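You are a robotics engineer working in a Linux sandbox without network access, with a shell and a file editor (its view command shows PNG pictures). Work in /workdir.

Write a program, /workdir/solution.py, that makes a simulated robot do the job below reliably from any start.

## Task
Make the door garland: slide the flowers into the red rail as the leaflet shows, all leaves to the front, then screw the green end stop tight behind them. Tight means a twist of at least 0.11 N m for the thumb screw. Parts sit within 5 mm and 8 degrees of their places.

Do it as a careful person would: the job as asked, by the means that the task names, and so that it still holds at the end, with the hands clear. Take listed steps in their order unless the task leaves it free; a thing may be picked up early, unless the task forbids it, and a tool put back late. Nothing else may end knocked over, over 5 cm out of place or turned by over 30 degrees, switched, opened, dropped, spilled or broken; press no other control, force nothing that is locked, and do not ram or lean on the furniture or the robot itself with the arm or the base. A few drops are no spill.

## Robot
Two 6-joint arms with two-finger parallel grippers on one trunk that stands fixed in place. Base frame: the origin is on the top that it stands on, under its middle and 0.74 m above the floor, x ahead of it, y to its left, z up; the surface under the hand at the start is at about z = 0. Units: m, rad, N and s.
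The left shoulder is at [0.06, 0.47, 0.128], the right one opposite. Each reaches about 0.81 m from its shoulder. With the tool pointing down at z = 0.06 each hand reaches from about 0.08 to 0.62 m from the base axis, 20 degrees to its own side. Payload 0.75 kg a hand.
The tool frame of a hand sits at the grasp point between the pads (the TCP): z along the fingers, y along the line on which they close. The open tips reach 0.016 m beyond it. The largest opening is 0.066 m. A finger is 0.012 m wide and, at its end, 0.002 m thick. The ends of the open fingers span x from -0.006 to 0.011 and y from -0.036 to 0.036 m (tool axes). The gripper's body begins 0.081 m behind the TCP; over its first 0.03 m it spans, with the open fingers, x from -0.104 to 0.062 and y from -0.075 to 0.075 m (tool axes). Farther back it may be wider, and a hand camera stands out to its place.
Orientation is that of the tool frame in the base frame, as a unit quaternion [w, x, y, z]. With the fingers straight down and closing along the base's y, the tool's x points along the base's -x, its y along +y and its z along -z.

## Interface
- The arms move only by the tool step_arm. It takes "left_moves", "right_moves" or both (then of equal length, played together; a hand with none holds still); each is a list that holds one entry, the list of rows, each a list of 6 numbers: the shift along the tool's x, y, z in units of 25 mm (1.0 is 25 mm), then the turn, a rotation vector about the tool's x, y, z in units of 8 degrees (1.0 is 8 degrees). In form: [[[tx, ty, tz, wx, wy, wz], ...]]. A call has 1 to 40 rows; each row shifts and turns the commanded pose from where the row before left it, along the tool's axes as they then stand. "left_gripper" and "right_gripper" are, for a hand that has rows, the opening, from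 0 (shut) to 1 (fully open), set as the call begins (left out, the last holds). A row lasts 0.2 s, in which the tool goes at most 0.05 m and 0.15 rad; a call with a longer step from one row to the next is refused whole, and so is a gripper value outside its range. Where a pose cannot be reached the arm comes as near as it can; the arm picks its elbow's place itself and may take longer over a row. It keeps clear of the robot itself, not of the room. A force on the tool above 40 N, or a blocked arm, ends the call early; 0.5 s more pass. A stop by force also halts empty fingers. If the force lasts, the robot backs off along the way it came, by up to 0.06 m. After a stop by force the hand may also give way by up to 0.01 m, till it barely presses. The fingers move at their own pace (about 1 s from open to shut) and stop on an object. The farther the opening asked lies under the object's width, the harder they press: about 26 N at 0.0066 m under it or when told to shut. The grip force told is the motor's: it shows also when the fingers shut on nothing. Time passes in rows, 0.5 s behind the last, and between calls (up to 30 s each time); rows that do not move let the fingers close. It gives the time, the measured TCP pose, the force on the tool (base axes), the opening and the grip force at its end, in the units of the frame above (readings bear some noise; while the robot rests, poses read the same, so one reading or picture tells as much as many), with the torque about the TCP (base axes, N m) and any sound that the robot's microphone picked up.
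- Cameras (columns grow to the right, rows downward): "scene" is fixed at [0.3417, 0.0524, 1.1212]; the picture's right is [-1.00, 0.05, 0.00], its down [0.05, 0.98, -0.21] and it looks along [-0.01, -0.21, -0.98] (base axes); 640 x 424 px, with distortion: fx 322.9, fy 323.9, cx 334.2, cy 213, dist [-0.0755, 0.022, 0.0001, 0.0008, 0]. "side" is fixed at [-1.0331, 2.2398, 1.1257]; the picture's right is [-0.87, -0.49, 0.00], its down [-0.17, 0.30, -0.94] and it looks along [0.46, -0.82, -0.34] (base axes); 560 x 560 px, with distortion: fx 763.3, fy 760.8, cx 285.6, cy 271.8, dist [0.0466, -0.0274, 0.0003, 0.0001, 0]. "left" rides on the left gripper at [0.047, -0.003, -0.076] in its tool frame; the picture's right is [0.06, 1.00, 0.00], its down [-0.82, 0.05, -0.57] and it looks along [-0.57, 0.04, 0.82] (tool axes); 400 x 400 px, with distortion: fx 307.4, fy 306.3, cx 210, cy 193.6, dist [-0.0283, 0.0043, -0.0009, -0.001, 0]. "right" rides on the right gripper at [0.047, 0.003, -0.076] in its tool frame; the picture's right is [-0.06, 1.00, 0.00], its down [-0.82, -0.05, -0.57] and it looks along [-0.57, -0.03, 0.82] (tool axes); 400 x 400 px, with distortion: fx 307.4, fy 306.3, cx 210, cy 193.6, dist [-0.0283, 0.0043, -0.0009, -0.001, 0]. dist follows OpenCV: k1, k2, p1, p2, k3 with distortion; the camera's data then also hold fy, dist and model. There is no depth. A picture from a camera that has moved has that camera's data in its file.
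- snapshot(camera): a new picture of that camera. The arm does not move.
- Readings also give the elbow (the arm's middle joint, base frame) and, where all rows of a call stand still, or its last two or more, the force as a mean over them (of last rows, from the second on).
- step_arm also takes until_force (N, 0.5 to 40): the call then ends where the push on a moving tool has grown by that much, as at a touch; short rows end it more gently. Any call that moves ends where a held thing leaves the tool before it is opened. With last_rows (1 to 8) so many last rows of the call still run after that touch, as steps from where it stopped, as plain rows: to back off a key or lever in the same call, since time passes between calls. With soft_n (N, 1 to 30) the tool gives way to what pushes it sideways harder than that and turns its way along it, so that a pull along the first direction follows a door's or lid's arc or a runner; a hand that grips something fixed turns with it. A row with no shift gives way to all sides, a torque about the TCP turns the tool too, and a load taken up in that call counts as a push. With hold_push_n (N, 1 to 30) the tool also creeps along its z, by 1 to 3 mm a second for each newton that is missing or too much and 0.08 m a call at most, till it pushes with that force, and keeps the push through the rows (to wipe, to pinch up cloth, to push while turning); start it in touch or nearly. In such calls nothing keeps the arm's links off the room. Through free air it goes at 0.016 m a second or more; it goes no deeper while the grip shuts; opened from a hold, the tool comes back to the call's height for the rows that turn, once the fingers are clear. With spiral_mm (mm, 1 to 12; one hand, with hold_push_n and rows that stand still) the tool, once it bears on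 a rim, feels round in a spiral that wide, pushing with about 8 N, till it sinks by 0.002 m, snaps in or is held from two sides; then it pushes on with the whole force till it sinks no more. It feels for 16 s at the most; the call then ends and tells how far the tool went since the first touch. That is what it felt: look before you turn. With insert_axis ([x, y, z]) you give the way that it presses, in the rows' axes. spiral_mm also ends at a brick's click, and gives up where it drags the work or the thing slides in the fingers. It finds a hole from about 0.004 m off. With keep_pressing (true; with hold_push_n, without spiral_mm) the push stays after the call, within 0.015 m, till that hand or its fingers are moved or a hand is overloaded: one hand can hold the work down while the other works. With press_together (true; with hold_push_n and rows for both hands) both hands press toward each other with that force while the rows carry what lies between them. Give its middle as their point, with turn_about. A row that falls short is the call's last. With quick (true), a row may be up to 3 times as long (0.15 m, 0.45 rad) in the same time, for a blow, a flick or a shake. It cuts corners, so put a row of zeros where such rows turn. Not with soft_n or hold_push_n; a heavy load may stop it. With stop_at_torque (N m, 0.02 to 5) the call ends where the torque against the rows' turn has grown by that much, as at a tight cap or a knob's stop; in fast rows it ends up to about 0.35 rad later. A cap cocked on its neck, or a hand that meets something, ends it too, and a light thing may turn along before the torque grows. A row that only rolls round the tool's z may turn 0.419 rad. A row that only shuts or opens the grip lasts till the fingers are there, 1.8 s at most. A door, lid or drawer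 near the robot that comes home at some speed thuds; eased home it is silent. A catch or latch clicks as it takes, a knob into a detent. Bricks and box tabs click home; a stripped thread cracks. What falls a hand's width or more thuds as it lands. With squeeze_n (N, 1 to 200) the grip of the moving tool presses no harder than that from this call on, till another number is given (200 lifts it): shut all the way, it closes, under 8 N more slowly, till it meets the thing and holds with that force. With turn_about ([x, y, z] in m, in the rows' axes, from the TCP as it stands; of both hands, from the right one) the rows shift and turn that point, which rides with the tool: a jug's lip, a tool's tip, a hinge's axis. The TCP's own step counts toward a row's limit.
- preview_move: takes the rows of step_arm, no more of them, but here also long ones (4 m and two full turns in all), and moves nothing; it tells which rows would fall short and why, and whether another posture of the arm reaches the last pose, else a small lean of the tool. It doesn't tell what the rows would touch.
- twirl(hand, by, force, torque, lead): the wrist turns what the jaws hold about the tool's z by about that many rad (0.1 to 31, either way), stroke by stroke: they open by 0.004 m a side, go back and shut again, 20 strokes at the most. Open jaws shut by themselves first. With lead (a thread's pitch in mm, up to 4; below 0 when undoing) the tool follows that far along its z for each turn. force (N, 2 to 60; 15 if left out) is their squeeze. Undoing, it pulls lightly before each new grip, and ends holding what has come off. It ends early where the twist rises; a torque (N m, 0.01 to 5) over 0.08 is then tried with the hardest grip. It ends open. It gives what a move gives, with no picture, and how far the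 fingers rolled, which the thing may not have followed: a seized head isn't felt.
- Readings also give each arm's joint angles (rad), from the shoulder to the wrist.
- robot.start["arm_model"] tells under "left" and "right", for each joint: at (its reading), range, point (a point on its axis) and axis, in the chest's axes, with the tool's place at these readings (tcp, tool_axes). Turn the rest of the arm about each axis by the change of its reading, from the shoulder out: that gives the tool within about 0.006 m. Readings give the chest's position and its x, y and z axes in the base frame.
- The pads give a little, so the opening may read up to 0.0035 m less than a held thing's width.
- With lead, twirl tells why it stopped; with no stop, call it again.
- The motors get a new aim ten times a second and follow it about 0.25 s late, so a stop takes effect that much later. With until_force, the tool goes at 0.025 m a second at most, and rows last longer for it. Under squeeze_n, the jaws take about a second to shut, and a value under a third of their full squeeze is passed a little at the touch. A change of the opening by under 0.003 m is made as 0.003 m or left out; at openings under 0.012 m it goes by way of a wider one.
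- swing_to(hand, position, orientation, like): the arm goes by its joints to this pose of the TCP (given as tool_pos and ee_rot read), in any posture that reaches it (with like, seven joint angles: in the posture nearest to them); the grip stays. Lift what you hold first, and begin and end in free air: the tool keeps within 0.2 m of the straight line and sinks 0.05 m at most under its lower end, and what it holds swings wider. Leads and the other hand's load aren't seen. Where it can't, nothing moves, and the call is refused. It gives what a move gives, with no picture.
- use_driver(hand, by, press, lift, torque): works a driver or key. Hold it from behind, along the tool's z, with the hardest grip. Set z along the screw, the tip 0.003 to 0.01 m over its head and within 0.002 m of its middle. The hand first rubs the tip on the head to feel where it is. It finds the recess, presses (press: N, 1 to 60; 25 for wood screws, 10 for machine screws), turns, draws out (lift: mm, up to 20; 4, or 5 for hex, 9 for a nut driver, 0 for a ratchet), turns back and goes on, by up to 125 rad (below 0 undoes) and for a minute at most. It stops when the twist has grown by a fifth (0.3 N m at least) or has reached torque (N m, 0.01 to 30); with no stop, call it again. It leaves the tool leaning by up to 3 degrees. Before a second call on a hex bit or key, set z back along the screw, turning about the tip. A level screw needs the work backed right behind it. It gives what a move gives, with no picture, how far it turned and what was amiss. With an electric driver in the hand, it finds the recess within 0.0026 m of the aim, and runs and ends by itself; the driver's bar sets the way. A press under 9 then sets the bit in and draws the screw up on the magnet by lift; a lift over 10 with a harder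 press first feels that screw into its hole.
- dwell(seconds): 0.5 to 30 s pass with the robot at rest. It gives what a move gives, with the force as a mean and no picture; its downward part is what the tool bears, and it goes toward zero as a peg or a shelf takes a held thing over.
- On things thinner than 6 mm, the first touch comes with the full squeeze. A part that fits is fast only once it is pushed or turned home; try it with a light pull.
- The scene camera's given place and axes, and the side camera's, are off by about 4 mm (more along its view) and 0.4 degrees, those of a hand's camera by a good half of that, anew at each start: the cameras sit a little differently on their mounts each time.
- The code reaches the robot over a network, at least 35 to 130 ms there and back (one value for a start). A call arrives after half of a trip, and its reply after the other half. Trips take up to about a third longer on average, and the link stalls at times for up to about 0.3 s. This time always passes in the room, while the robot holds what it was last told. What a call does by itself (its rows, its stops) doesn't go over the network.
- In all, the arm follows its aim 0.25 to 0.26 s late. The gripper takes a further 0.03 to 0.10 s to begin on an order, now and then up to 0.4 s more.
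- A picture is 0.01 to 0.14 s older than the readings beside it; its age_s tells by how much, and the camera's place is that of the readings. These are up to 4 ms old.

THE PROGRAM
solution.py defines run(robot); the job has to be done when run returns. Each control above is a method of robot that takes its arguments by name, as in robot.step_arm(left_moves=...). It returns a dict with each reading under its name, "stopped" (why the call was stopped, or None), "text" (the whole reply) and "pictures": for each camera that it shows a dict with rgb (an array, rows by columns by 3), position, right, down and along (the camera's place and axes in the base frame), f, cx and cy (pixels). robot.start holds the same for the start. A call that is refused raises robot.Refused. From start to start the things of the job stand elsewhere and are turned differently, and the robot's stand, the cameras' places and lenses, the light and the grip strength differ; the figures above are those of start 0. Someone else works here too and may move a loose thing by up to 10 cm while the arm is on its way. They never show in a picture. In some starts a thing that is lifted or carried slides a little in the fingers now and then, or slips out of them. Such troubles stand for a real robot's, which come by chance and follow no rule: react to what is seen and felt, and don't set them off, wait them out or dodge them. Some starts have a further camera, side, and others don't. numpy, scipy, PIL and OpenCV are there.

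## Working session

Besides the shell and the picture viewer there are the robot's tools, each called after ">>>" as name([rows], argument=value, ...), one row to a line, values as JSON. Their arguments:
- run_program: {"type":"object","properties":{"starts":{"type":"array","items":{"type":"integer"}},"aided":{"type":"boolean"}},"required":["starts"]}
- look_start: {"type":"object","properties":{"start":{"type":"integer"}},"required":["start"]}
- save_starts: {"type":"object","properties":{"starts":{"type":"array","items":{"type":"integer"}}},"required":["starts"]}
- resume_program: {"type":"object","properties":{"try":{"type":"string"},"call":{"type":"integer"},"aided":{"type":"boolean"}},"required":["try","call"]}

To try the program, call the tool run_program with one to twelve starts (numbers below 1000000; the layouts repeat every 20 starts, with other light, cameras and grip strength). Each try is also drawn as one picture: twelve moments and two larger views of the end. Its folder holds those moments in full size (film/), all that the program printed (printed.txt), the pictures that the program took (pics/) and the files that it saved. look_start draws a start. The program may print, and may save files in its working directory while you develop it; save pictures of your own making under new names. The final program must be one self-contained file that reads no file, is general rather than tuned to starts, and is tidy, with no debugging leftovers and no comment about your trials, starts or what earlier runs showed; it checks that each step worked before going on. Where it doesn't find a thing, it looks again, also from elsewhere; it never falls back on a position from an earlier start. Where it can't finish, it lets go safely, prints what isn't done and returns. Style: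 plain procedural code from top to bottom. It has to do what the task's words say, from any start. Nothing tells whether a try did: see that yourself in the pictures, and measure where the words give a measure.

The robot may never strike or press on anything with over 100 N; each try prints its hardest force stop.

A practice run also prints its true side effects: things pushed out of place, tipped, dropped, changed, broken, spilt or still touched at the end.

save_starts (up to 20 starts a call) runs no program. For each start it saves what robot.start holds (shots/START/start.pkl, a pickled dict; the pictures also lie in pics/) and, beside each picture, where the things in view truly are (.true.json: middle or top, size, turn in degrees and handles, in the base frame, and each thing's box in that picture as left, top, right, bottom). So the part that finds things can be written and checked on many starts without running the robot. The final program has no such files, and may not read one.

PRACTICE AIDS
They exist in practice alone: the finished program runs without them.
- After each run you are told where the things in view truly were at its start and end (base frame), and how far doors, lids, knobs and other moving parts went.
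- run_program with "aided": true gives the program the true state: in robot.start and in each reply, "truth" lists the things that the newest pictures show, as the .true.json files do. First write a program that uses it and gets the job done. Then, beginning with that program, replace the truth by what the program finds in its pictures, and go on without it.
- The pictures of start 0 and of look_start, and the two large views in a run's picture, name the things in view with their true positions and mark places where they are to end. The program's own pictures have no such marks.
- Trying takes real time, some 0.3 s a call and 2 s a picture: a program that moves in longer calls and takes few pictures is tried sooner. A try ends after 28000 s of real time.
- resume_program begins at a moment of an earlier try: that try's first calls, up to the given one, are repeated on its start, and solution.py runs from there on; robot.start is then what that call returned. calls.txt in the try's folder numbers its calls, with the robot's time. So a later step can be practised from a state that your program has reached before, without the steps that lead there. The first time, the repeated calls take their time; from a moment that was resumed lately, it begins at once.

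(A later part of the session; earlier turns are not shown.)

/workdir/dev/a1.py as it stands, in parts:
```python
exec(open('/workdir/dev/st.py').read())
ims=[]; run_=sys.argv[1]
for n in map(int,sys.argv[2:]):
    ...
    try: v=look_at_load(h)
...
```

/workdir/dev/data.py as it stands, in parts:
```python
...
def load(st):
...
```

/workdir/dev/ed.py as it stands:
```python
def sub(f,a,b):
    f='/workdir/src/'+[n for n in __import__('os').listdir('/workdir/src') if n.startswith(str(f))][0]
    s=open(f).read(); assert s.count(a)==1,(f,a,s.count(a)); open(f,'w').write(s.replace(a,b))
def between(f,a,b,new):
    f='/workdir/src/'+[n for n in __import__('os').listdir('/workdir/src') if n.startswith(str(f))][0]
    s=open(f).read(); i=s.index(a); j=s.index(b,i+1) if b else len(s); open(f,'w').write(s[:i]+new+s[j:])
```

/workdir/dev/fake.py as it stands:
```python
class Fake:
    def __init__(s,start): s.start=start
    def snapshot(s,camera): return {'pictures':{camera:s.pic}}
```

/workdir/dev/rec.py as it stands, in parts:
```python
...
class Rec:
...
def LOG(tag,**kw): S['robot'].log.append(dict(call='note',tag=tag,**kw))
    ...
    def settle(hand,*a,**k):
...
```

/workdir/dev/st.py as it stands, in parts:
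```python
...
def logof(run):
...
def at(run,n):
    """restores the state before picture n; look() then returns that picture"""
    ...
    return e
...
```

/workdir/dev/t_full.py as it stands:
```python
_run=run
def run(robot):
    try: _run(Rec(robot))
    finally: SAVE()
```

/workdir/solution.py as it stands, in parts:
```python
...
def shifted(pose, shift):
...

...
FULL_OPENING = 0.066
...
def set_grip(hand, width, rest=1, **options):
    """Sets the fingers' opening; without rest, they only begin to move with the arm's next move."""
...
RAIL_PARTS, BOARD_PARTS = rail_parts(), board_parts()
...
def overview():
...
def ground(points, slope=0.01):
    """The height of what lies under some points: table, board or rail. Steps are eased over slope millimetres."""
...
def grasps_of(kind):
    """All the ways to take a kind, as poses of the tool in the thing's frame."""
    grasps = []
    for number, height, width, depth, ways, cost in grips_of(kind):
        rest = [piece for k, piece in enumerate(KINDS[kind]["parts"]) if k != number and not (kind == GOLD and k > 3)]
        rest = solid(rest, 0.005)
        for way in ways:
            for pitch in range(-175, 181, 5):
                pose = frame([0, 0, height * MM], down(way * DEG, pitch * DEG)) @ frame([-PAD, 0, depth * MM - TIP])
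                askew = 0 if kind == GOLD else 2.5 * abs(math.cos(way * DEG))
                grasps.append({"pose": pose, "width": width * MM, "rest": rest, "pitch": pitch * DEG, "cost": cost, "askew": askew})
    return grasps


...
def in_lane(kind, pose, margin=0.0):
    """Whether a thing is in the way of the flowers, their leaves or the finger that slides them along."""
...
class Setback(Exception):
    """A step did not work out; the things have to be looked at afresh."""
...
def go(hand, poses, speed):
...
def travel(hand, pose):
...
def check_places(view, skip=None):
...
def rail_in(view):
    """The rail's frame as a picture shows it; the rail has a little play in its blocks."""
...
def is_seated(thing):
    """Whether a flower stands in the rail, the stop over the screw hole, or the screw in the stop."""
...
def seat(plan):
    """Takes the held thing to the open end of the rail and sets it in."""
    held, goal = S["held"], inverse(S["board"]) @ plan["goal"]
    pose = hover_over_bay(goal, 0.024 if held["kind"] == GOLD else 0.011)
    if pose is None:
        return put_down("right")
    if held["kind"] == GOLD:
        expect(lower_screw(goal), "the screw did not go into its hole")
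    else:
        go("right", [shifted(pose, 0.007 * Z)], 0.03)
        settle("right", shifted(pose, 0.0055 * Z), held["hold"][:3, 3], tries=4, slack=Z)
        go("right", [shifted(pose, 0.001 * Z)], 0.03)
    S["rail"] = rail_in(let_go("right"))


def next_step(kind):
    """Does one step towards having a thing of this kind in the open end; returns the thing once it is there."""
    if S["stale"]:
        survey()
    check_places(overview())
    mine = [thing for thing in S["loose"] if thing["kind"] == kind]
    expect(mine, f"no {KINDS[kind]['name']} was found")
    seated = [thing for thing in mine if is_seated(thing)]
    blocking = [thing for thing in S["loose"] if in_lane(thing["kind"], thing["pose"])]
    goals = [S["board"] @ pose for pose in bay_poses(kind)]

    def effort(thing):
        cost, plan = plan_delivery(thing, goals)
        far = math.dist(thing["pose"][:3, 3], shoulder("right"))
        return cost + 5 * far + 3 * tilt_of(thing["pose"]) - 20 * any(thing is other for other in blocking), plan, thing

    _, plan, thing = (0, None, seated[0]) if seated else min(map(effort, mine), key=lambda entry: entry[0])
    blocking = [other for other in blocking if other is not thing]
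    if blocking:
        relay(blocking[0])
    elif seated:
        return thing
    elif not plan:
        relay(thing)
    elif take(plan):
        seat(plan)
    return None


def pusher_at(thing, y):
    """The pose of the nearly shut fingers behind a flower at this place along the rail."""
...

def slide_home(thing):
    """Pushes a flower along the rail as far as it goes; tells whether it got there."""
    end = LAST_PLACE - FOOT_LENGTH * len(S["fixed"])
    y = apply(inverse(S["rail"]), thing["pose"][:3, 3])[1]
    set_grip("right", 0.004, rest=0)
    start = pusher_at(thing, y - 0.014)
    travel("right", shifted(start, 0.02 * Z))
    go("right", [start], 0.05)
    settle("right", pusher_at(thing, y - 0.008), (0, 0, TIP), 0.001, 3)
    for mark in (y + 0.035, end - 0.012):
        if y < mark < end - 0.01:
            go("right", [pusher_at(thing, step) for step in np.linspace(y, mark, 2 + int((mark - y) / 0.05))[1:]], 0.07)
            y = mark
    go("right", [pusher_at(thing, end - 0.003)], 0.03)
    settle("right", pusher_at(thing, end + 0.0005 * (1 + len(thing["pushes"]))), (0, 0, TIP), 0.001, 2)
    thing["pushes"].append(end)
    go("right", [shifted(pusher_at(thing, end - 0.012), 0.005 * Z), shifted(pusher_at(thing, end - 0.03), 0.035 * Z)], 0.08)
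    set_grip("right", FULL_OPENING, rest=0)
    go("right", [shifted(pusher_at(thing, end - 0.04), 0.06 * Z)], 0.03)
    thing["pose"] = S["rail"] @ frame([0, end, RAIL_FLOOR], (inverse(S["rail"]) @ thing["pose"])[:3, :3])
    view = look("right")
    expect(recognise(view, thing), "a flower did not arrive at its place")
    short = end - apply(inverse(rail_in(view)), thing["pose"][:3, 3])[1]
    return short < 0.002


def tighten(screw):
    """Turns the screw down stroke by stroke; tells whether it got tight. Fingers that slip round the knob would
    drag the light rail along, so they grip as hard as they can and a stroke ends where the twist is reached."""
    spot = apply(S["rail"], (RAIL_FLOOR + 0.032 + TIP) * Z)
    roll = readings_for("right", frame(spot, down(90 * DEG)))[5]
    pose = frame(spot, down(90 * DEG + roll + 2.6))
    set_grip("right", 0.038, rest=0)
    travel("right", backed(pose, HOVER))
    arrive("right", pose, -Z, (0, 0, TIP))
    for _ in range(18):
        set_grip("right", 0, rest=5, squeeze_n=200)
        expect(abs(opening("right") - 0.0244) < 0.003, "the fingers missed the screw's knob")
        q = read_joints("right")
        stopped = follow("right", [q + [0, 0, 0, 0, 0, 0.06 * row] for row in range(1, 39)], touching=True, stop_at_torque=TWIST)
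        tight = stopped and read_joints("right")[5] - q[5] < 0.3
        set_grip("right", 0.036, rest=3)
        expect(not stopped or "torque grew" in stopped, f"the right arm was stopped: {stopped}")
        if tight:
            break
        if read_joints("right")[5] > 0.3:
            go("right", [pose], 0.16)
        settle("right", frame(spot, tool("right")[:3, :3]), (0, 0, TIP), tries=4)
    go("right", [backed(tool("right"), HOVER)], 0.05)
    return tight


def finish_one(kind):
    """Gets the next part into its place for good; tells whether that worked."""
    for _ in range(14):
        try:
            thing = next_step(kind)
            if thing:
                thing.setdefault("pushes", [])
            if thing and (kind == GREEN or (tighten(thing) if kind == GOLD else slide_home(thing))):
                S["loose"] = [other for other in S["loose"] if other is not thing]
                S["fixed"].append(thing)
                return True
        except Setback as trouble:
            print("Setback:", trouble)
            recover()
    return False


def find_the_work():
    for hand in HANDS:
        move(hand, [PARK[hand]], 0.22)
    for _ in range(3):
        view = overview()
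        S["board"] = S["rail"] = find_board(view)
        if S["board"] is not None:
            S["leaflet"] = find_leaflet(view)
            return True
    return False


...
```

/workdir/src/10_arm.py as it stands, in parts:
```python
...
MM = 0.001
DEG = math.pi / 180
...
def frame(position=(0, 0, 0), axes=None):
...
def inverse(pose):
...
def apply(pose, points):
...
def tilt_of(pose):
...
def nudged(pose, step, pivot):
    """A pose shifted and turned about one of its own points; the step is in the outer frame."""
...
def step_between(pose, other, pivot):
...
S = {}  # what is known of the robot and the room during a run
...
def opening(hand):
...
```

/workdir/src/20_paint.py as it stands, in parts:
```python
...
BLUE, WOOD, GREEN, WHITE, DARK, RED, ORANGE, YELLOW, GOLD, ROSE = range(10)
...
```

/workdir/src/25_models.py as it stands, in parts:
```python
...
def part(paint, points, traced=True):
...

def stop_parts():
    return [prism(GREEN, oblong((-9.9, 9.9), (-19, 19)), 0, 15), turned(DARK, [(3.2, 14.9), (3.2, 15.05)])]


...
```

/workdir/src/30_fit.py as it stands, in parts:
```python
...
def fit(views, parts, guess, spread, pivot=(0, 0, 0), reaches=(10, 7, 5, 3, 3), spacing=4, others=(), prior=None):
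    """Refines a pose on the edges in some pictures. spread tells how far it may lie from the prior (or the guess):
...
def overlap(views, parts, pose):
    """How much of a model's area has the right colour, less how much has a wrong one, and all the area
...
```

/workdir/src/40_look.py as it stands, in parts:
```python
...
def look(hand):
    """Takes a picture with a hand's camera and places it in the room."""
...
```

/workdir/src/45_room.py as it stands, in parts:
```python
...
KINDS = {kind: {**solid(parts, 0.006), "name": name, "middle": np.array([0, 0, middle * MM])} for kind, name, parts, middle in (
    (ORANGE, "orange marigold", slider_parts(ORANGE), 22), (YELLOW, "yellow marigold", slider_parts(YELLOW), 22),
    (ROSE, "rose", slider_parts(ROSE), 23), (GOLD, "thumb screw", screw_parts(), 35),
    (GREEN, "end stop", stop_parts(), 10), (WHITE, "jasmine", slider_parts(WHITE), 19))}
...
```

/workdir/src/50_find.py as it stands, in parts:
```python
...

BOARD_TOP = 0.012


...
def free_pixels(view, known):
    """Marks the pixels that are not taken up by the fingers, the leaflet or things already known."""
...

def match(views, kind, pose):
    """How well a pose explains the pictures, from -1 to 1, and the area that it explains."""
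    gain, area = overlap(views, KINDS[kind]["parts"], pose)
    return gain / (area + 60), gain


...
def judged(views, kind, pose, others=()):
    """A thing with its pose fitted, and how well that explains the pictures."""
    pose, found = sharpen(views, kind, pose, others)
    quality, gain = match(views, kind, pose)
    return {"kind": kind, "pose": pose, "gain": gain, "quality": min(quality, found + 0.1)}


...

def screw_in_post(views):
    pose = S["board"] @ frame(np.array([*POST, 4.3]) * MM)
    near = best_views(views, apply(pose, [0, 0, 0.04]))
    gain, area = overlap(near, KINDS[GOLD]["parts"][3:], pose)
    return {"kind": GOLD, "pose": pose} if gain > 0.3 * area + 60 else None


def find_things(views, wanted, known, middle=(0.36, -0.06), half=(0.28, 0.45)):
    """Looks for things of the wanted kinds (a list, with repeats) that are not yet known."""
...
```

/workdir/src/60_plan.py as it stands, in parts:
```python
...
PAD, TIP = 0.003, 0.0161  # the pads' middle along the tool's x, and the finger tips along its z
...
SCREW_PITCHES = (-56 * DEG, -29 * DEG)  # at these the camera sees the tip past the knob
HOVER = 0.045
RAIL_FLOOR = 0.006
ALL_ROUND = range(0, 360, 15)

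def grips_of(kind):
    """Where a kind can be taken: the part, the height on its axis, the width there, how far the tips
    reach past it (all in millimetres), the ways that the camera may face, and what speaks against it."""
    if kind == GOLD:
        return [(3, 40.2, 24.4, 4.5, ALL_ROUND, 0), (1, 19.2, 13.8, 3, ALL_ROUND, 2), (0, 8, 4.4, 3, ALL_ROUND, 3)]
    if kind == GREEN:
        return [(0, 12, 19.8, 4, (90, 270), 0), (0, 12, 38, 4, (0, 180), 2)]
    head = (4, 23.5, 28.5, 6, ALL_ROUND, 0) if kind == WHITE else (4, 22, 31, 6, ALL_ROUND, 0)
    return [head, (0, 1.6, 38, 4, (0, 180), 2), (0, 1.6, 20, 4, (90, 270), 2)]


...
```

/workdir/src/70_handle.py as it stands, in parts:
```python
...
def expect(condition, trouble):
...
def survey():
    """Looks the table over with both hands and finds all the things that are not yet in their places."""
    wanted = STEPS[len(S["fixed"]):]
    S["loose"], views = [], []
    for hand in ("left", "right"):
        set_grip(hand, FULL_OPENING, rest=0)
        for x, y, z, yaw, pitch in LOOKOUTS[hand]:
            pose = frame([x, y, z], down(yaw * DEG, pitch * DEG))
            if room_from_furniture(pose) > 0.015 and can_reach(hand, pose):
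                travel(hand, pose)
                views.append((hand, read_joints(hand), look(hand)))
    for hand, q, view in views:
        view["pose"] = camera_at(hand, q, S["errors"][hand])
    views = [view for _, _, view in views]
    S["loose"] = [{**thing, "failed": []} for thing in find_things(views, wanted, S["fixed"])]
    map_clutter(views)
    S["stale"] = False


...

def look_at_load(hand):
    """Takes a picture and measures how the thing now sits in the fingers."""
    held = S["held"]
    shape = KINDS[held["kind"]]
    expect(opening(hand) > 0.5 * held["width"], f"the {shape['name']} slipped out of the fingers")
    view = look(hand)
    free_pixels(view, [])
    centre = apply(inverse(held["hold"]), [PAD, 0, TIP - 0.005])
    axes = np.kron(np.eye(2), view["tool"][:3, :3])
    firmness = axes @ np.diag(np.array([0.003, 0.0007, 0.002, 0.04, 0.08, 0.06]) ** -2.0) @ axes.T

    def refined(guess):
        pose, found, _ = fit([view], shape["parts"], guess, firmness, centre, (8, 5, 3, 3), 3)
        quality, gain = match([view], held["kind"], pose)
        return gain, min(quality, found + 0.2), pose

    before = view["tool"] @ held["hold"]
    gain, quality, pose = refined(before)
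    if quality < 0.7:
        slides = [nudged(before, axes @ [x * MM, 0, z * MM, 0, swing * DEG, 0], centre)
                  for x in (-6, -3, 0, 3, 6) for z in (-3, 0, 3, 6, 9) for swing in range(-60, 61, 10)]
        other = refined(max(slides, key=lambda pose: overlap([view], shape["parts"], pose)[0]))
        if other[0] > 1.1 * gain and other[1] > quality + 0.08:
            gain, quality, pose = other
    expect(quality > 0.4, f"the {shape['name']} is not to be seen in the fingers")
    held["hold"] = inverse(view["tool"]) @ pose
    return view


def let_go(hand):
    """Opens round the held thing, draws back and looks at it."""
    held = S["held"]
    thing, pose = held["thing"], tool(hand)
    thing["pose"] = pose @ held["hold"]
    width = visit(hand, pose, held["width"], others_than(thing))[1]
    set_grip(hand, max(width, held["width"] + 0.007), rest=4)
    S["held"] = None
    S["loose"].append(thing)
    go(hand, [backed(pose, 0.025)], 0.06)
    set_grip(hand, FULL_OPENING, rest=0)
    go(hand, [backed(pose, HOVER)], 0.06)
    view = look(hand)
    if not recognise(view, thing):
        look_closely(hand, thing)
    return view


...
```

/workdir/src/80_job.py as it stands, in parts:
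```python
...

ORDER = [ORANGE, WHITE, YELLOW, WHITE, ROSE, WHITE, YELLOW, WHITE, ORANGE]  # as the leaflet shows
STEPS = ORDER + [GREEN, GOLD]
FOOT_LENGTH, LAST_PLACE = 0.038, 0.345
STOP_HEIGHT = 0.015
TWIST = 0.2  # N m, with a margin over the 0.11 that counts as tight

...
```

View /workdir/v/m.png

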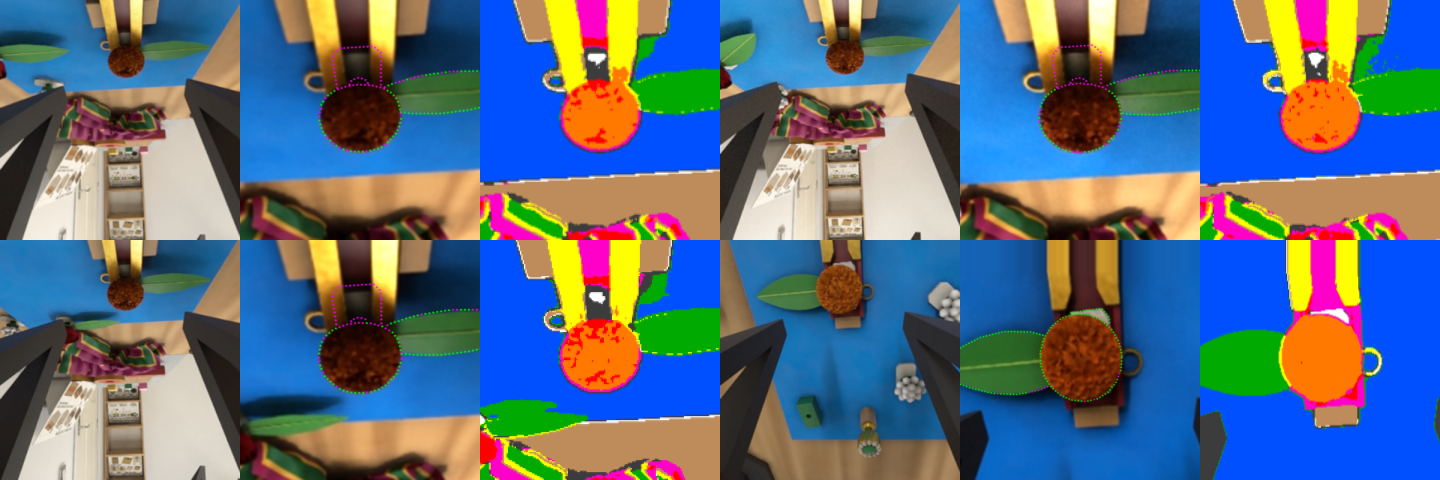

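```bash
cd /workdir; python dev/lv.py 012_start39 text 33 57 | cut -c1-120; python dev/a1.py 012_start39 47 49 71 73 76
```

```text
33 snap right
34 step r 4 gripper=0.773 [0.4561, -0.0713, 0.0666] 0.051 0.0 [5.1, 3.5, 6.1]  
35 step r 2 [0.4546, -0.071, 0.0586] 0.051 0.0 [-8.5, -8.2, 1.2]  
36 step r 2 [0.4543, -0.071, 0.0563] 0.051 0.1 [-19.9, -20.0, -2.1]  
37 step r 2 [0.4558, -0.0702, 0.0617] 0.051 0.0 [7.9, 5.9, -3.6]  
   # settle {'calls': 3, 'miss': [-0.5, -0.2, -1.0, 0.0, -0.1, 0.3]}
38 step r 2 [0.4579, -0.0691, 0.055] 0.051 0.0 [3.6, 1.9, 5.9]  
39 step r 2 [0.456, -0.071, 0.0469] 0.051 0.1 [6.4, 5.2, 4.7]  
40 step r 2 [0.456, -0.071, 0.0469] 0.051 0.1 [6.1, 5.1, 5.9]  
41 step r 2 [0.455, -0.0698, 0.0469] 0.051 0.0 [-4.6, -4.0, 1.3]  
42 step r 2 [0.4547, -0.0718, 0.045] 0.051 0.0 [7.8, 6.3, 4.3]  
43 step r 2 [0.4545, -0.0704, 0.0464] 0.051 0.1 [-18.1, -18.0, -2.3]  
   # settle {'calls': 5, 'miss': [0.8, 0.3, 2.3, 0.3, -0.3, 0.1]}
44 step r 8 gripper=0.0 ueeze_n=3 [0.4546, -0.0703, 0.0466] 0.027 2.2 [-9.6, -9.4, -0.1]  
45 step r 3 [0.4548, -0.0712, 0.067] 0.027 2.2 [-0.2, -0.2, -7.7]  
46 step r 12 [0.3121, -0.1634, 0.0767] 0.027 2.0 [2.4, 0.4, 5.4]  
47 snap right
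48 step r 5 [0.3171, -0.1666, 0.0794] 0.027 2.5 [11.1, 12.4, -1.8]  
   # settle {'calls': 0, 'miss': [-0.4, 0.2, -4.0, 0.0, 0.1, -0.4]}
49 snap right
50 step r 3 [0.3168, -0.1665, 0.0719] 0.027 2.4 [1.9, 3.0, 6.9]  
51 step r 2 [0.3174, -0.1667, 0.0704] 0.027 3.0 [0.0, 0.4, 3.4]  
   # settle {'calls': 1, 'miss': [0.2, 0.3, 0.5, -0.1, -0.3, -0.0]}
52 step r 2 [0.3182, -0.1672, 0.0662] 0.027 2.6 [3.0, 0.1, 5.5]  
53 step r 4 gripper=0.773 [0.3179, -0.1673, 0.0656] 0.051 0.2 [0.5, -1.0, 4.5]  
54 step r 4 [0.318, -0.1708, 0.0911] 0.051 0.1 [-1.0, -0.3, -8.9]  
55 step r 3 gripper=1.0 [0.3202, -0.1751, 0.1116] 0.066 0.2 [-2.1, -0.2, -9.0]  
56 snap right
57 snap scene
   # take {'hand': 'right', 'kind': 6, 'at': [0.322, -0.155, 0.019], 'tilt': 9, 'b': 0, 'w': 0.031, 'to': [0.321, -0.158
47 [ 1.1  1.4 10.3 -2.2  2.8 -3.1] [   0.86 2056.85] (array([  3.5,  -2.4, -11.3]), 2) 3.5
    shade [ 0.68 -0.24  5.15]
49 [ 0.   0.4  0.8 -0.5  0.  -0.8] [   0.89 2125.63] (array([  2.7,   0.2, -14.1]), 9) 0.6
    shade [ 0.68 -0.29  4.86]
71 [ 0.3 -1.1  2.9  2.5  2.1  0.4] [   0.83 2046.71] (array([ 2.7,  3.3, -4.4]), 1) 3.4
    shade [ 0.56 -0.22  4.22]
73 [-0.2 -0.2  1.5  1.4  0.8  0.4] [   0.85 2099.29] (array([ 3.1,  4.6, -4.8]), 1) 1.7
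    shade [ 0.6  -0.25  4.16]
76 [-0.2 -0.1  0.7  0.6  0.   0.7] [   0.88 2180.02] (array([ 2.3,  4.8, -5.6]), 3) 0.5
    shade [ 0.56 -0.2   4.31]
```

View /workdir/v/m.png

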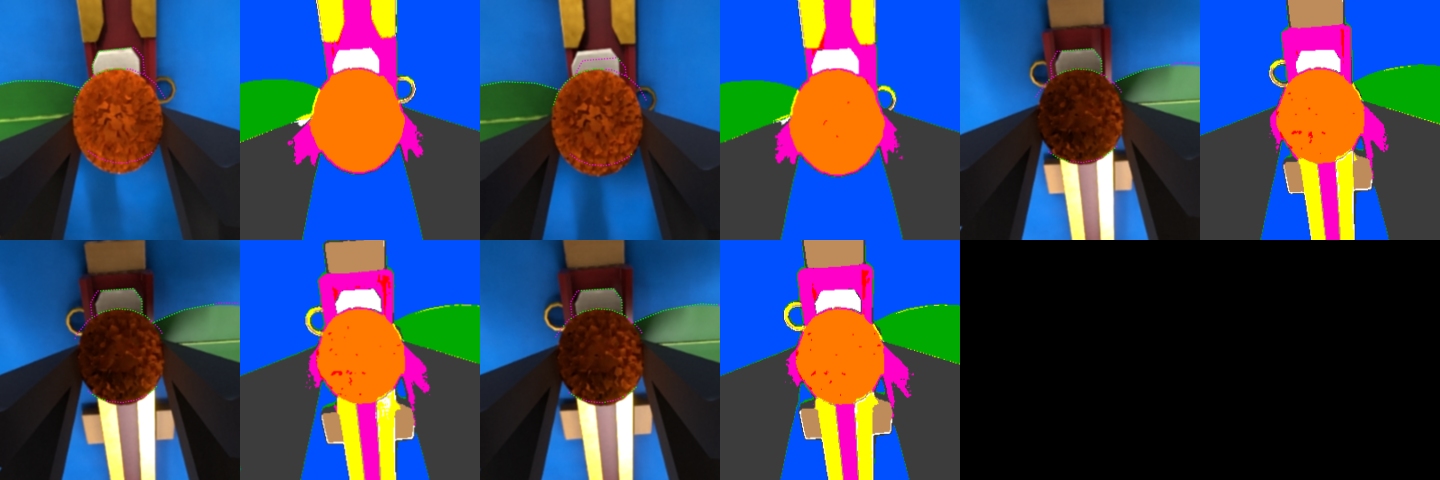

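```bash
cd /workdir; cat > dev/a5.py <<'E'
exec(open('/workdir/dev/st.py').read())
def squashed(parts,across,share):
    scale=np.eye(3)-(1-share)*np.outer(across,across)
    return [{**p,**part(p['paint'],p['points']@scale/MM,p['traced'])} for p in parts]
for run_ in sys.argv[1:]:
  start,log,_=logof(run_); prev=None
  for e0 in log:
    if e0['call']!='snapshot' or not e0['state'] or e0['kw']['camera']=='scene': continue
    held=e0['state']['held']
    if not held or prev is not None and prev['state']['held']: prev=e0; continue
    e=at(run_,e0['n']); h=e['kw']['camera']; held=S['held']; k=held['kind']; v=look(h); free_pixels(v,[]); before=v['tool']@held['hold']; prev=e0
    if k in(GREEN,GOLD): continue
    centre=apply(inverse(held['hold']),[PAD,0,TIP-.005]); axes=np.kron(np.eye(2),v['tool'][:3,:3]); firm=axes@np.diag(np.array([0.003,0.0007,0.002,0.04,0.08,0.06])**-2.)@axes.T
    out=[]
    for s in(1,.95,.9,.85,.8,.75):
        P=squashed(KINDS[k]['parts'],held['hold'][1,:3],s); pose,found,_=fit([v],P,before,firm,centre,(8,5,3,3),3)
        d=step_between(held['hold'],inverse(v['tool'])@pose,centre)*1000; out.append('%.2f:%5.1f,%4.1f'%(found,d[2],d[0]))
    print(run_[-2:],e['n'],k,opening(h),S['reply'][h+'_finger_force'],' | '.join(out))
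E
python dev/a5.py 012_start28 012_start39 012_start26
```

```text
28 45 3 0.0284 4.0 0.93: -0.6, 0.9 | 0.61: -1.3, 0.7 | 0.57: -0.6, 0.7 | 0.54: -0.7, 0.8 | 0.55: -0.7, 0.8 | 0.40: -0.6, 0.9
28 67 3 0.0284 4.2 0.88: -0.6, 0.1 | 0.68: -1.2,-0.1 | 0.57: -0.4,-0.1 | 0.54: -0.6,-0.1 | 0.53: -0.4,-0.0 | 0.23: -0.1, 0.0
28 92 6 0.0296 0.6 0.65:  1.7,-0.5 | 0.92:  1.3,-0.3 | 0.96:  0.3, 0.1 | 0.83: -0.3, 0.3 | 0.59: -0.6, 0.5 | 0.42: -1.1, 0.7
28 204 6 0.0288 1.5 0.54:  1.2,-0.8 | 0.73:  1.0,-0.6 | 0.96:  0.7,-0.4 | 0.94: -0.5, 0.0 | 0.68: -1.5, 0.4 | 0.45: -1.8, 0.5
28 279 6 0.028 2.0 0.53:  0.5,-0.2 | 0.65:  1.3,-0.5 | 0.90:  0.8,-0.3 | 0.97: -0.2, 0.1 | 0.72: -1.0, 0.5 | 0.51: -0.9, 0.5
28 323 6 0.0288 1.5 0.61:  0.7,-0.9 | 0.80:  0.9,-1.0 | 0.97:  0.5,-0.8 | 0.88: -0.4,-0.5 | 0.70: -1.3,-0.1 | 0.53: -1.6, 0.2
28 358 6 0.0288 1.5 0.61:  1.3,-1.3 | 0.81:  0.9,-1.0 | 0.98:  0.7,-0.9 | 0.87: -0.3,-0.6 | 0.65: -1.3,-0.2 | 0.45: -2.0, 0.0
28 424 6 0.0292 1.1 0.57:  0.3,-0.1 | 0.86:  1.2,-0.4 | 0.97:  0.0, 0.1 | 0.84: -1.1, 0.6 | 0.55: -2.6, 1.2 | 0.42: -1.6, 0.8
28 464 6 0.0272 1.3 0.47:  1.1,-0.7 | 0.57:  1.0,-0.7 | 0.89:  1.5,-0.8 | 0.98:  0.8,-0.5 | 0.86:  0.0,-0.2 | 0.54: -0.7, 0.3
39 47 6 0.027 2.0 0.24:  2.7, 0.8 | 0.35:  1.6, 1.7 | 0.71:  1.2, 2.4 | 0.92:  0.9, 2.5 | 0.85: -0.8, 3.0 | 0.57: -1.5, 3.2
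39 71 6 0.0286 1.3 0.55:  2.9,-0.5 | 0.77:  1.9,-0.1 | 0.97:  1.2, 0.1 | 0.91: -0.1, 0.6 | 0.62: -0.6, 0.8 | 0.49: -0.6, 0.7
39 269 6 0.0291 1.3 0.19:  2.2, 1.2 | 0.31:  4.4,-1.6 | 0.37:  4.9,-2.0 | 0.31:  3.2,-0.8 | 0.26:  1.6, 0.4 | 0.20:  0.6, 1.1
39 315 6 0.0278 2.4 0.14:  0.5, 1.2 | 0.22:  4.0,-1.5 | 0.27:  4.1,-1.6 | 0.25:  2.7,-0.4 | 0.23:  1.3, 0.4 | 0.22:  0.9, 0.7
39 359 6 0.0263 2.0 0.18:  3.3,-0.5 | 0.24:  4.1,-1.2 | 0.26:  4.3,-1.4 | 0.34:  4.0,-1.0 | 0.29:  2.9,-0.2 | 0.25:  1.2, 1.0
39 406 6 0.0295 1.8 0.39:  0.4,-2.3 | 0.40:  0.1,-2.1 | 0.43: -1.2,-1.7 | 0.46: -1.7,-1.5 | 0.47: -1.6,-1.5 | 0.45: -1.8,-1.4
39 477 6 0.0183 2.3 0.01: -0.3,-0.7 | 0.00:  0.0, 0.0 | 0.00: -0.1,-0.2 | 0.00: -0.1,-0.1 | 0.00: -0.0,-0.3 | 0.00: -0.0, 0.1
26 43 6 0.0274 2.2 0.43:  0.0,-0.2 | 0.55:  1.1,-0.5 | 0.77:  1.7,-0.6 | 0.99:  0.1,-0.1 | 0.90: -1.1, 0.3 | 0.57: -1.3, 0.6
26 161 6 0.0259 2.9 0.41:  0.6,-1.1 | 0.47:  0.6,-1.1 | 0.59:  1.0,-1.3 | 0.89:  0.8,-1.1 | 0.98: -0.0,-0.8 | 0.77: -1.1,-0.5
26 195 6 0.0277 2.1 0.40:  1.6,-0.0 | 0.49:  1.2, 0.2 | 0.65:  2.5,-0.5 | 0.88:  0.8, 0.6 | 0.84: -2.0, 2.3 | 0.68: -4.5, 3.8
26 262 6 0.0263 3.0 0.32:  1.4,-1.1 | 0.35:  1.4,-1.0 | 0.52:  2.8,-2.2 | 0.84:  2.1,-1.4 | 0.84:  1.3,-1.0 | 0.66:  0.2,-0.4
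26 323 6 0.0288 1.0 0.46:  1.8,-0.7 | 0.53:  1.8,-0.7 | 0.79:  1.8,-0.8 | 0.77:  1.2,-0.5 | 0.55:  0.6,-0.5 | 0.34:  0.3,-0.2
26 367 6 0.0284 1.7 0.53:  2.0,-0.6 | 0.70:  1.8,-0.6 | 0.78:  2.2,-0.8 | 0.82:  1.3,-0.4 | 0.57:  0.6,-0.1 | 0.43: -0.7, 0.5
26 402 6 0.0266 2.8 0.33:  1.2,-0.5 | 0.40:  1.9,-0.8 | 0.62:  2.2,-0.8 | 0.74:  1.8,-0.8 | 0.77:  0.7,-0.2 | 0.64:  0.1,-0.2
26 445 6 0.0256 2.8 0.19:  2.1, 0.1 | 0.22:  2.9,-0.4 | 0.26:  3.1,-0.6 | 0.34:  2.3,-0.1 | 0.44:  1.6, 0.3 | 0.35:  0.9, 0.5
26 474 6 0.0295 2.2 0.06: -0.1, 1.2 | 0.08:  0.1, 1.9 | 0.10:  0.2, 3.0 | 0.17:  1.0, 4.5 | 0.01:  0.1, 1.1 | 0.01:  0.1, 0.7
26 521 6 0.0274 2.1 0.35:  1.4,-1.8 | 0.41:  1.4,-1.8 | 0.69:  1.6,-1.8 | 0.79:  1.2,-1.6 | 0.69:  0.4,-1.3 | 0.38: -0.8,-0.8
```

```bash
cd /workdir; cat > dev/tr.py <<'E'
# tr.py run a b name... : truth of things at each picture (only when changed)
import pickle,sys
start,log,_=pickle.load(open(f'/workdir/runs/{sys.argv[1]}/log.pkl','rb')); a,b=map(int,sys.argv[2:4]); last={}
for e in log:
    if e['call']=='snapshot' and a<=e['n']<=b:
        for nm in sys.argv[4:]:
            T=[(t['centre'],t['yaw'],t['tilt']) for t in e['out'].get('truth') or [] if nm in t['name']]
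            new=[t for t in T if t not in last.setdefault(nm,[])]
            if new: print(e['n'],nm,new); last[nm]+=new
E
python dev/tr.py 012_start28 1 120 board rail;python dev/tr.py 012_start26 1 80 board rail; python dev/tr.py 012_start39 1 102 board rail
python - <<'E'
exec(open('/workdir/dev/ed.py').read())
sub(25,'def stop_parts():','''def squashed(parts, across, share):
    """A soft thing's parts as the fingers squeeze them along a direction."""
    scale = np.eye(3) - (1 - share) * np.outer(across, across)
    return [{**piece, **part(piece["paint"], piece["points"] @ scale / MM, piece["traced"])} for piece in parts]


def stop_parts():''')
sub(50,'''def match(views, kind, pose):
    """How well a pose explains the pictures, from -1 to 1, and the area that it explains."""
    gain, area = overlap(views, KINDS[kind]["parts"], pose)''','''def match(views, parts, pose):
    """How well a pose explains the pictures, from -1 to 1, and the area that it explains."""
    gain, area = overlap(views, parts, pose)''')
sub(50,'quality, gain = match(views, kind, pose)','quality, gain = match(views, KINDS[kind]["parts"], pose)')
sub(50,'def screw_in_post','''def next_place():
    """How far along the rail the next flower belongs."""
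    return LAST_PLACE - FOOT_LENGTH * len(S["fixed"])


def flower_in_rail(views, kind, start):
    """A flower in the rail beyond start, known by what shows of it over the lips; or None."""
    crown = KINDS[kind]["parts"][2:]
    for view in views:
        free_pixels(view, S["fixed"])
    pose = max((S["rail"] @ frame([0, y, RAIL_FLOOR]) for y in np.arange(start, next_place() + 0.006, 0.002)),
               key=lambda pose: overlap(views, crown, pose)[0])
    pose, found, _ = fit(views, crown, pose, [0.001, 0.003, 0.0005, 0.01, 0.01, 0.03], reaches=(4, 3, 3), spacing=3)
    quality, gain = match(views, crown, pose)
    LOG('inrail', q=quality, gain=gain, found=found, at=(inverse(S["rail"]) @ pose)[:3, 3], end=next_place())
    return {"kind": kind, "pose": pose} if quality > 0.55 and gain > 300 and found > 0.4 else None


def is_under_lips(thing):
    pose = inverse(S["rail"]) @ thing["pose"]
    x, y, z = pose[:3, 3]
    return thing["kind"] in ORDER and abs(x) < 0.005 and 0.012 < y < 0.37 and z < RAIL_FLOOR + 0.004 and tilt_of(pose) < 20 * DEG


def screw_in_post''')
sub(50,'BOARD_TOP = 0.012\n','''ORDER = [ORANGE, WHITE, YELLOW, WHITE, ROSE, WHITE, YELLOW, WHITE, ORANGE]  # as the leaflet shows
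STEPS = ORDER + [GREEN, GOLD]
BOARD_TOP, RAIL_FLOOR, STOP_HEIGHT = 0.012, 0.006, 0.015
FOOT_LENGTH, LAST_PLACE = 0.038, 0.345
''')
sub(60,'RAIL_FLOOR = 0.006\n','')
between(80,'ORDER = [','TWIST','')
sub(70,'''    S["loose"] = [{**thing, "failed": []} for thing in find_things(views, wanted, S["fixed"])]
''','''    sliding = wanted[0] in ORDER and flower_in_rail(views, wanted[0], 0.014)
    things = [sliding] if sliding and is_under_lips(sliding) else []
    things += find_things(views, wanted[len(things):], S["fixed"] + things)
    S["loose"] = [{**thing, "failed": []} for thing in things]
''')
between(70,'def look_at_load','def let_go','''def look_at_load(hand):
    """Takes a picture and measures how the thing now sits in the fingers."""
    held = S["held"]
    name, parts = KINDS[held["kind"]]["name"], KINDS[held["kind"]]["parts"]
    expect(opening(hand) > 0.5 * held["width"], f"the {name} slipped out of the fingers")
    if held["width"] == SOFT_HEAD:
        parts = squashed(parts, held["hold"][1, :3], min(1.0, opening(hand) / 0.0325))
    view = look(hand)
    free_pixels(view, [])
    centre = apply(inverse(held["hold"]), [PAD, 0, TIP - 0.005])
    axes = np.kron(np.eye(2), view["tool"][:3, :3])
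    firmness = axes @ np.diag(np.array([0.003, 0.0007, 0.002, 0.04, 0.08, 0.06]) ** -2.0) @ axes.T

    def refined(guess):
        pose, found, _ = fit([view], parts, guess, firmness, centre, (8, 5, 3, 3), 3)
        return min(match([view], parts, pose)[0] + 0.1, found), pose

    before = view["tool"] @ held["hold"]
    quality, pose = refined(before)
    if quality < 0.7:
        slides = [nudged(before, axes @ [x * MM, 0, z * MM, 0, swing * DEG, 0], centre)
                  for x in (-6, -3, 0, 3, 6) for z in (-3, 0, 3, 6, 9) for swing in range(-60, 61, 10)]
        slides.sort(key=lambda pose: -overlap([view], parts, pose)[0])
        other = max(map(refined, slides[:3]), key=lambda entry: entry[0])
        if other[0] > quality + 0.1:
            quality, pose = other
    LOG('load', q=quality, change=np.round(step_between(held["hold"], inverse(view["tool"]) @ pose, centre) * [1e3, 1e3, 1e3, 57, 57, 57], 1))
    expect(quality > 0.4, f"the {name} is not to be seen in the fingers")
    held["hold"] = inverse(view["tool"]) @ pose
    return view


''')
sub(60,'HOVER = 0.045\n','HOVER = 0.045\nSOFT_HEAD = 29 * MM  # the width of a marigold or the rose in a light grip\n')
sub(60,'(4, 22, 31, 6, ALL_ROUND, 0)','(4, 22, SOFT_HEAD / MM, 6, ALL_ROUND, 0)')
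E
grep -n '"width"\]' src/*.py | cut -c1-170
```

```text
3 board [([0.353, -0.028, 0.017], -90.0, 0)]
3 rail [([0.324, 0.012, 0.019], -90.0, 0)]
114 rail [([0.325, 0.013, 0.019], -90.0, 0)]
3 board [([0.353, -0.028, 0.017], -90.0, 0)]
3 rail [([0.324, 0.012, 0.019], -90.0, 0)]
75 board [([0.353, -0.026, 0.017], -90.0, 0)]
75 rail [([0.325, 0.014, 0.019], -90.0, 0)]
3 board [([0.353, -0.028, 0.017], -90.0, 0)]
3 rail [([0.324, 0.012, 0.019], -90.0, 0)]
71 rail [([0.325, 0.012, 0.019], -90.0, 0)]
99 rail [([0.325, 0.013, 0.019], -90.0, 0)]
src/60_plan.py:40:        shut, wide = (fingers_at(round(grasp["width"] / MM) + more) for more in (0, 16))
src/60_plan.py:98:        cost, width = visit("right", pose, grasp["width"], things)
src/60_plan.py:102:                              lambda goal: (visit("right", goal @ grasp["pose"], grasp["width"], things)[0], goal))
src/60_plan.py:189:        cost, width = visit(hand, pose, grasp["width"], things)
src/60_plan.py:202:        plan["goal"] = plan_put_down(hand, thing, inverse(grasp["pose"]), grasp["width"], spots[hand])[1]
src/70_handle.py:140:    set_grip(hand, plan["width"], rest=0)
src/70_handle.py:144:    expect(abs(opening(hand) - grasp["width"]) < 0.006, f"the fingers missed the {KINDS[thing['kind']]['name']}")
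src/70_handle.py:148:    S["held"] = {"kind": thing["kind"], "thing": thing, "hold": hold, "hand": hand, "width": grasp["width"]}
src/70_handle.py:157:    expect(opening(hand) > 0.5 * held["width"], f"the {name} slipped out of the fingers")
src/70_handle.py:158:    if held["width"] == SOFT_HEAD:
src/70_handle.py:190:    width = visit(hand, pose, held["width"], others_than(thing))[1]
src/70_handle.py:191:    set_grip(hand, max(width, held["width"] + 0.007), rest=4)
src/70_handle.py:217:        goal = plan_put_down(hand, thing, held["hold"], held["width"], free_spots(thing, hand))[1]
src/70_handle.py:234:    if held and opening(held["hand"]) > 0.5 * held["width"]:
src/80_job.py:45:        if visit("right", pose, held["width"], S["loose"] + S["fixed"])[0] == math.inf:
```

```bash
cd /workdir; python - <<'E'
exec(open('/workdir/dev/ed.py').read())
sub(60,'SOFT_HEAD = 29 * MM  # the width of a marigold or the rose in a light grip\n','')
sub(60,'(4, 22, SOFT_HEAD / MM, 6, ALL_ROUND, 0)','(4, 22, 31, 6, ALL_ROUND, 0)')
sub(60,'''"pitch": pitch * DEG, "cost": cost, "askew": askew})''','''"pitch": pitch * DEG, "cost": cost,
                               "askew": askew, "soft": number == 4 and kind != WHITE})''')
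sub(70,'if held["width"] == SOFT_HEAD:','if held["soft"]:')
sub(70,'''"hand": hand, "width": grasp["width"]}''','''"hand": hand, "width": grasp["width"], "soft": grasp["soft"]}''')
sub(70,'expect(abs(opening(hand) - grasp["width"]) < 0.006,','expect(0.72 * grasp["width"] < opening(hand) < grasp["width"] + 0.005,')
sub(80,'''        go("right", [shifted(pose, 0.001 * Z)], 0.03)
    S["rail"]''','''        go("right", [shifted(pose, 0.0005 * Z)], 0.03)
    S["rail"]''')
between(80,'def slide_home','def tighten','''def push(thing, y, end):
    """Pushes a flower along the rail from y to end, draws back and looks where it has got to."""
    set_grip("right", 0.004, rest=0)
    start = pusher_at(thing, y - 0.012)
    travel("right", shifted(start, 0.02 * Z))
    go("right", [start], 0.05)
    settle("right", pusher_at(thing, y - 0.008), (0, 0, TIP), 0.001, 3, S["rail"][:3, 1])
    if end - y > 0.02:
        go("right", [pusher_at(thing, step) for step in np.linspace(y, end - 0.012, 2 + int((end - y) / 0.05))[1:]], 0.06)
    go("right", [pusher_at(thing, end - 0.003)], 0.03)
    settle("right", pusher_at(thing, end), (0, 0, TIP), 0.0012, 2)
    go("right", [shifted(pusher_at(thing, end - 0.012), 0.005 * Z), shifted(pusher_at(thing, end - 0.02), 0.035 * Z)], 0.08)
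    set_grip("right", FULL_OPENING, rest=0)
    for back, up in ((0.02, 0.055), (0.05, 0.09)):
        go("right", [shifted(pusher_at(thing, end - back), up * Z)], 0.03)
        view = look("right")
        S["rail"] = rail_in(view)
        seen = flower_in_rail([view], thing["kind"], max(y - 0.005, end - 0.06))
        if seen:
            return thing.update(seen)
    raise Setback("a flower did not slide along the rail")


def slide_home(thing):
    """Slides a flower under the lips and then as far as it goes; tells whether it got there."""
    end, more = next_place(), 0.0
    for _ in range(5):
        y = apply(inverse(S["rail"]), thing["pose"][:3, 3])[1]
        if y > end - 0.0015 - more:
            return True
        if y < 0.025 and end > 0.05:
            push(thing, y, 0.04)
        else:
            push(thing, y, end + more)
            more += 0.0007
    return False


''')
sub(80,'''            if thing:
                thing.setdefault("pushes", [])
''','')
sub(80,'''    seated = [thing for thing in mine if is_seated(thing)]
    blocking = [thing for thing in S["loose"] if in_lane(thing["kind"], thing["pose"])]''','''    seated = [thing for thing in mine if is_under_lips(thing)] + [thing for thing in mine if is_seated(thing)]
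    blocking = [thing for thing in S["loose"] if in_lane(thing["kind"], thing["pose"]) and not is_under_lips(thing)]''')
sub(80,'''    check_places(overview())
''','''    view = overview()
    follow_board(view)
    check_places(view)
''')
sub(80,'def next_step(kind):','''def follow_board(view):
    """The board lies loose. If it has been shifted, so has all that is on it."""
    pose, found, _ = fit([view], BOARD_PARTS[:2], S["board"], [0.02, 0.02, 1e-5, 1e-5, 1e-5, 0.05], reaches=(6, 4, 3))
    shift = pose @ inverse(S["board"])
    far = max(math.dist(apply(pose, corner), apply(S["board"], corner)) for corner in BOARD_PARTS[0]["points"])
    LOG('board', far=far, found=found)
    if found > 0.5 and far > 0.002:
        for thing in S["loose"] + S["fixed"]:
            if ground(thing["pose"][None, :3, 3])[0] > 0:
                thing["pose"] = shift @ thing["pose"]
        S["board"], S["rail"] = pose, shift @ S["rail"]


def next_step(kind):''')
E
cat src/*.py dev/rec.py dev/t_full.py > solution.py; python -c "import ast;ast.parse(open('solution.py').read())"; cat dev/geo.py | head -20 | cut -c1-200; cat > dev/a6.py <<'E'
exec(open('/workdir/dev/st.py').read())
def LOG(tag,**k): print(tag,{a:np.round(b,4).tolist() for a,b in k.items()})
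for arg in sys.argv[1:]:
    run_,n,k=arg.split(','); e=at(run_,int(n)); v=look('right'); S['rail']=rail_in(v); flower_in_rail([v],int(k),0.0)
E
python dev/a6.py 012_start28,114,6 012_start26,75,6 012_start39,99,6 012_start28,101,6 012_start28,101,3 012_start28,114,3
```

```text
import pickle,sys,json,os
import glob
for f in sorted(glob.glob('/workdir/src/*.py')): exec(compile(open(f).read(),f,'exec'))
def box(paint,x,y,z,traced=True): return prism(paint,oblong(x,y),*z,traced)
np.set_printoptions(precision=3,suppress=True,linewidth=170)
G=dict(hw=15,iw=12,ei=10,fl=6,wt=11.5,lt=13.3,y0=-21,ly=25,gap=5.5,chx=3.5,chy=7,hr=2.7,rx=-35,ey=5,bh=7.4,bw=11.8,b1=52,b2=297,bl=24,eb=12.2,ew=12,eh=5.3,eg=.5,sg=.3,cy=134,L=390,bx=130,by=330)
def rect(x,y): return [(a,b) for a in x for b in y]
def rail_model(g):
    y1=g['y0']+g['L']
    P=topped(RED,rect((-g['hw'],g['hw']),(g['y0'],y1)),0,g['fl'])
    for s in (-1,1):
        P+=topped(RED,rect((s*g['iw'],s*g['hw']),(g['y0'],g['ly'])),g['fl'],g['wt'])
        plan=[(s*g['hw'],g['ly']),(s*(g['gap']+g['chx']),g['ly']),(s*g['gap'],g['ly']+g['chy']),(s*g['gap'],y1-g['ey']),(s*g['hw'],y1-g['ey'])]
        P.append(box(RED,(s*g['iw'],s*g['hw']),(g['ly'],y1),(g['fl'],g['lt']-2),False)); P[-1]['paint']=ANY
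        P+=topped(GOLD,plan,g['lt']-2,g['lt'],ANY)
        P.append(box(GOLD,(s*g['ei'],s*g['hw']),(y1-g['ey'],y1),(g['lt']-.2,g['lt'])))
        for b in (g['b1'],g['b2']):
            P+=topped(WOOD,rect((s*(g['hw']+g['sg']),s*(g['hw']+g['sg']+g['bw'])),(b,b+g['bl'])),0,g['bh'],ANY)
    P+=topped(RED,rect((-g['ei'],g['ei']),(y1-g['ey'],y1)),g['fl'],g['lt'])
    P.append(turned(DARK,[(g['hr'],g['fl']-.1),(g['hr'],g['fl']+.05)]))
inrail {'q': 0.8929, 'gain': 1943.6433, 'found': 0.6042, 'at': [-0.0, 0.3464, 0.006], 'end': 0.345}
inrail {'q': 0.9267, 'gain': 2106.464, 'found': 0.5608, 'at': [-0.0004, 0.3476, 0.0061], 'end': 0.345}
inrail {'q': 0.8817, 'gain': 2014.4536, 'found': 0.5634, 'at': [0.0003, 0.3481, 0.0061], 'end': 0.345}
inrail {'q': 0.9525, 'gain': 3079.8803, 'found': 0.9111, 'at': [-0.0006, 0.0016, 0.006], 'end': 0.345}
inrail {'q': -0.4465, 'gain': -49.2926, 'found': 0.0, 'at': [-0.0, 0.35, 0.006], 'end': 0.345}
inrail {'q': 0.0, 'gain': 0.0, 'found': 0.0, 'at': [0.0, 0.0, 0.006], 'end': 0.345}
```

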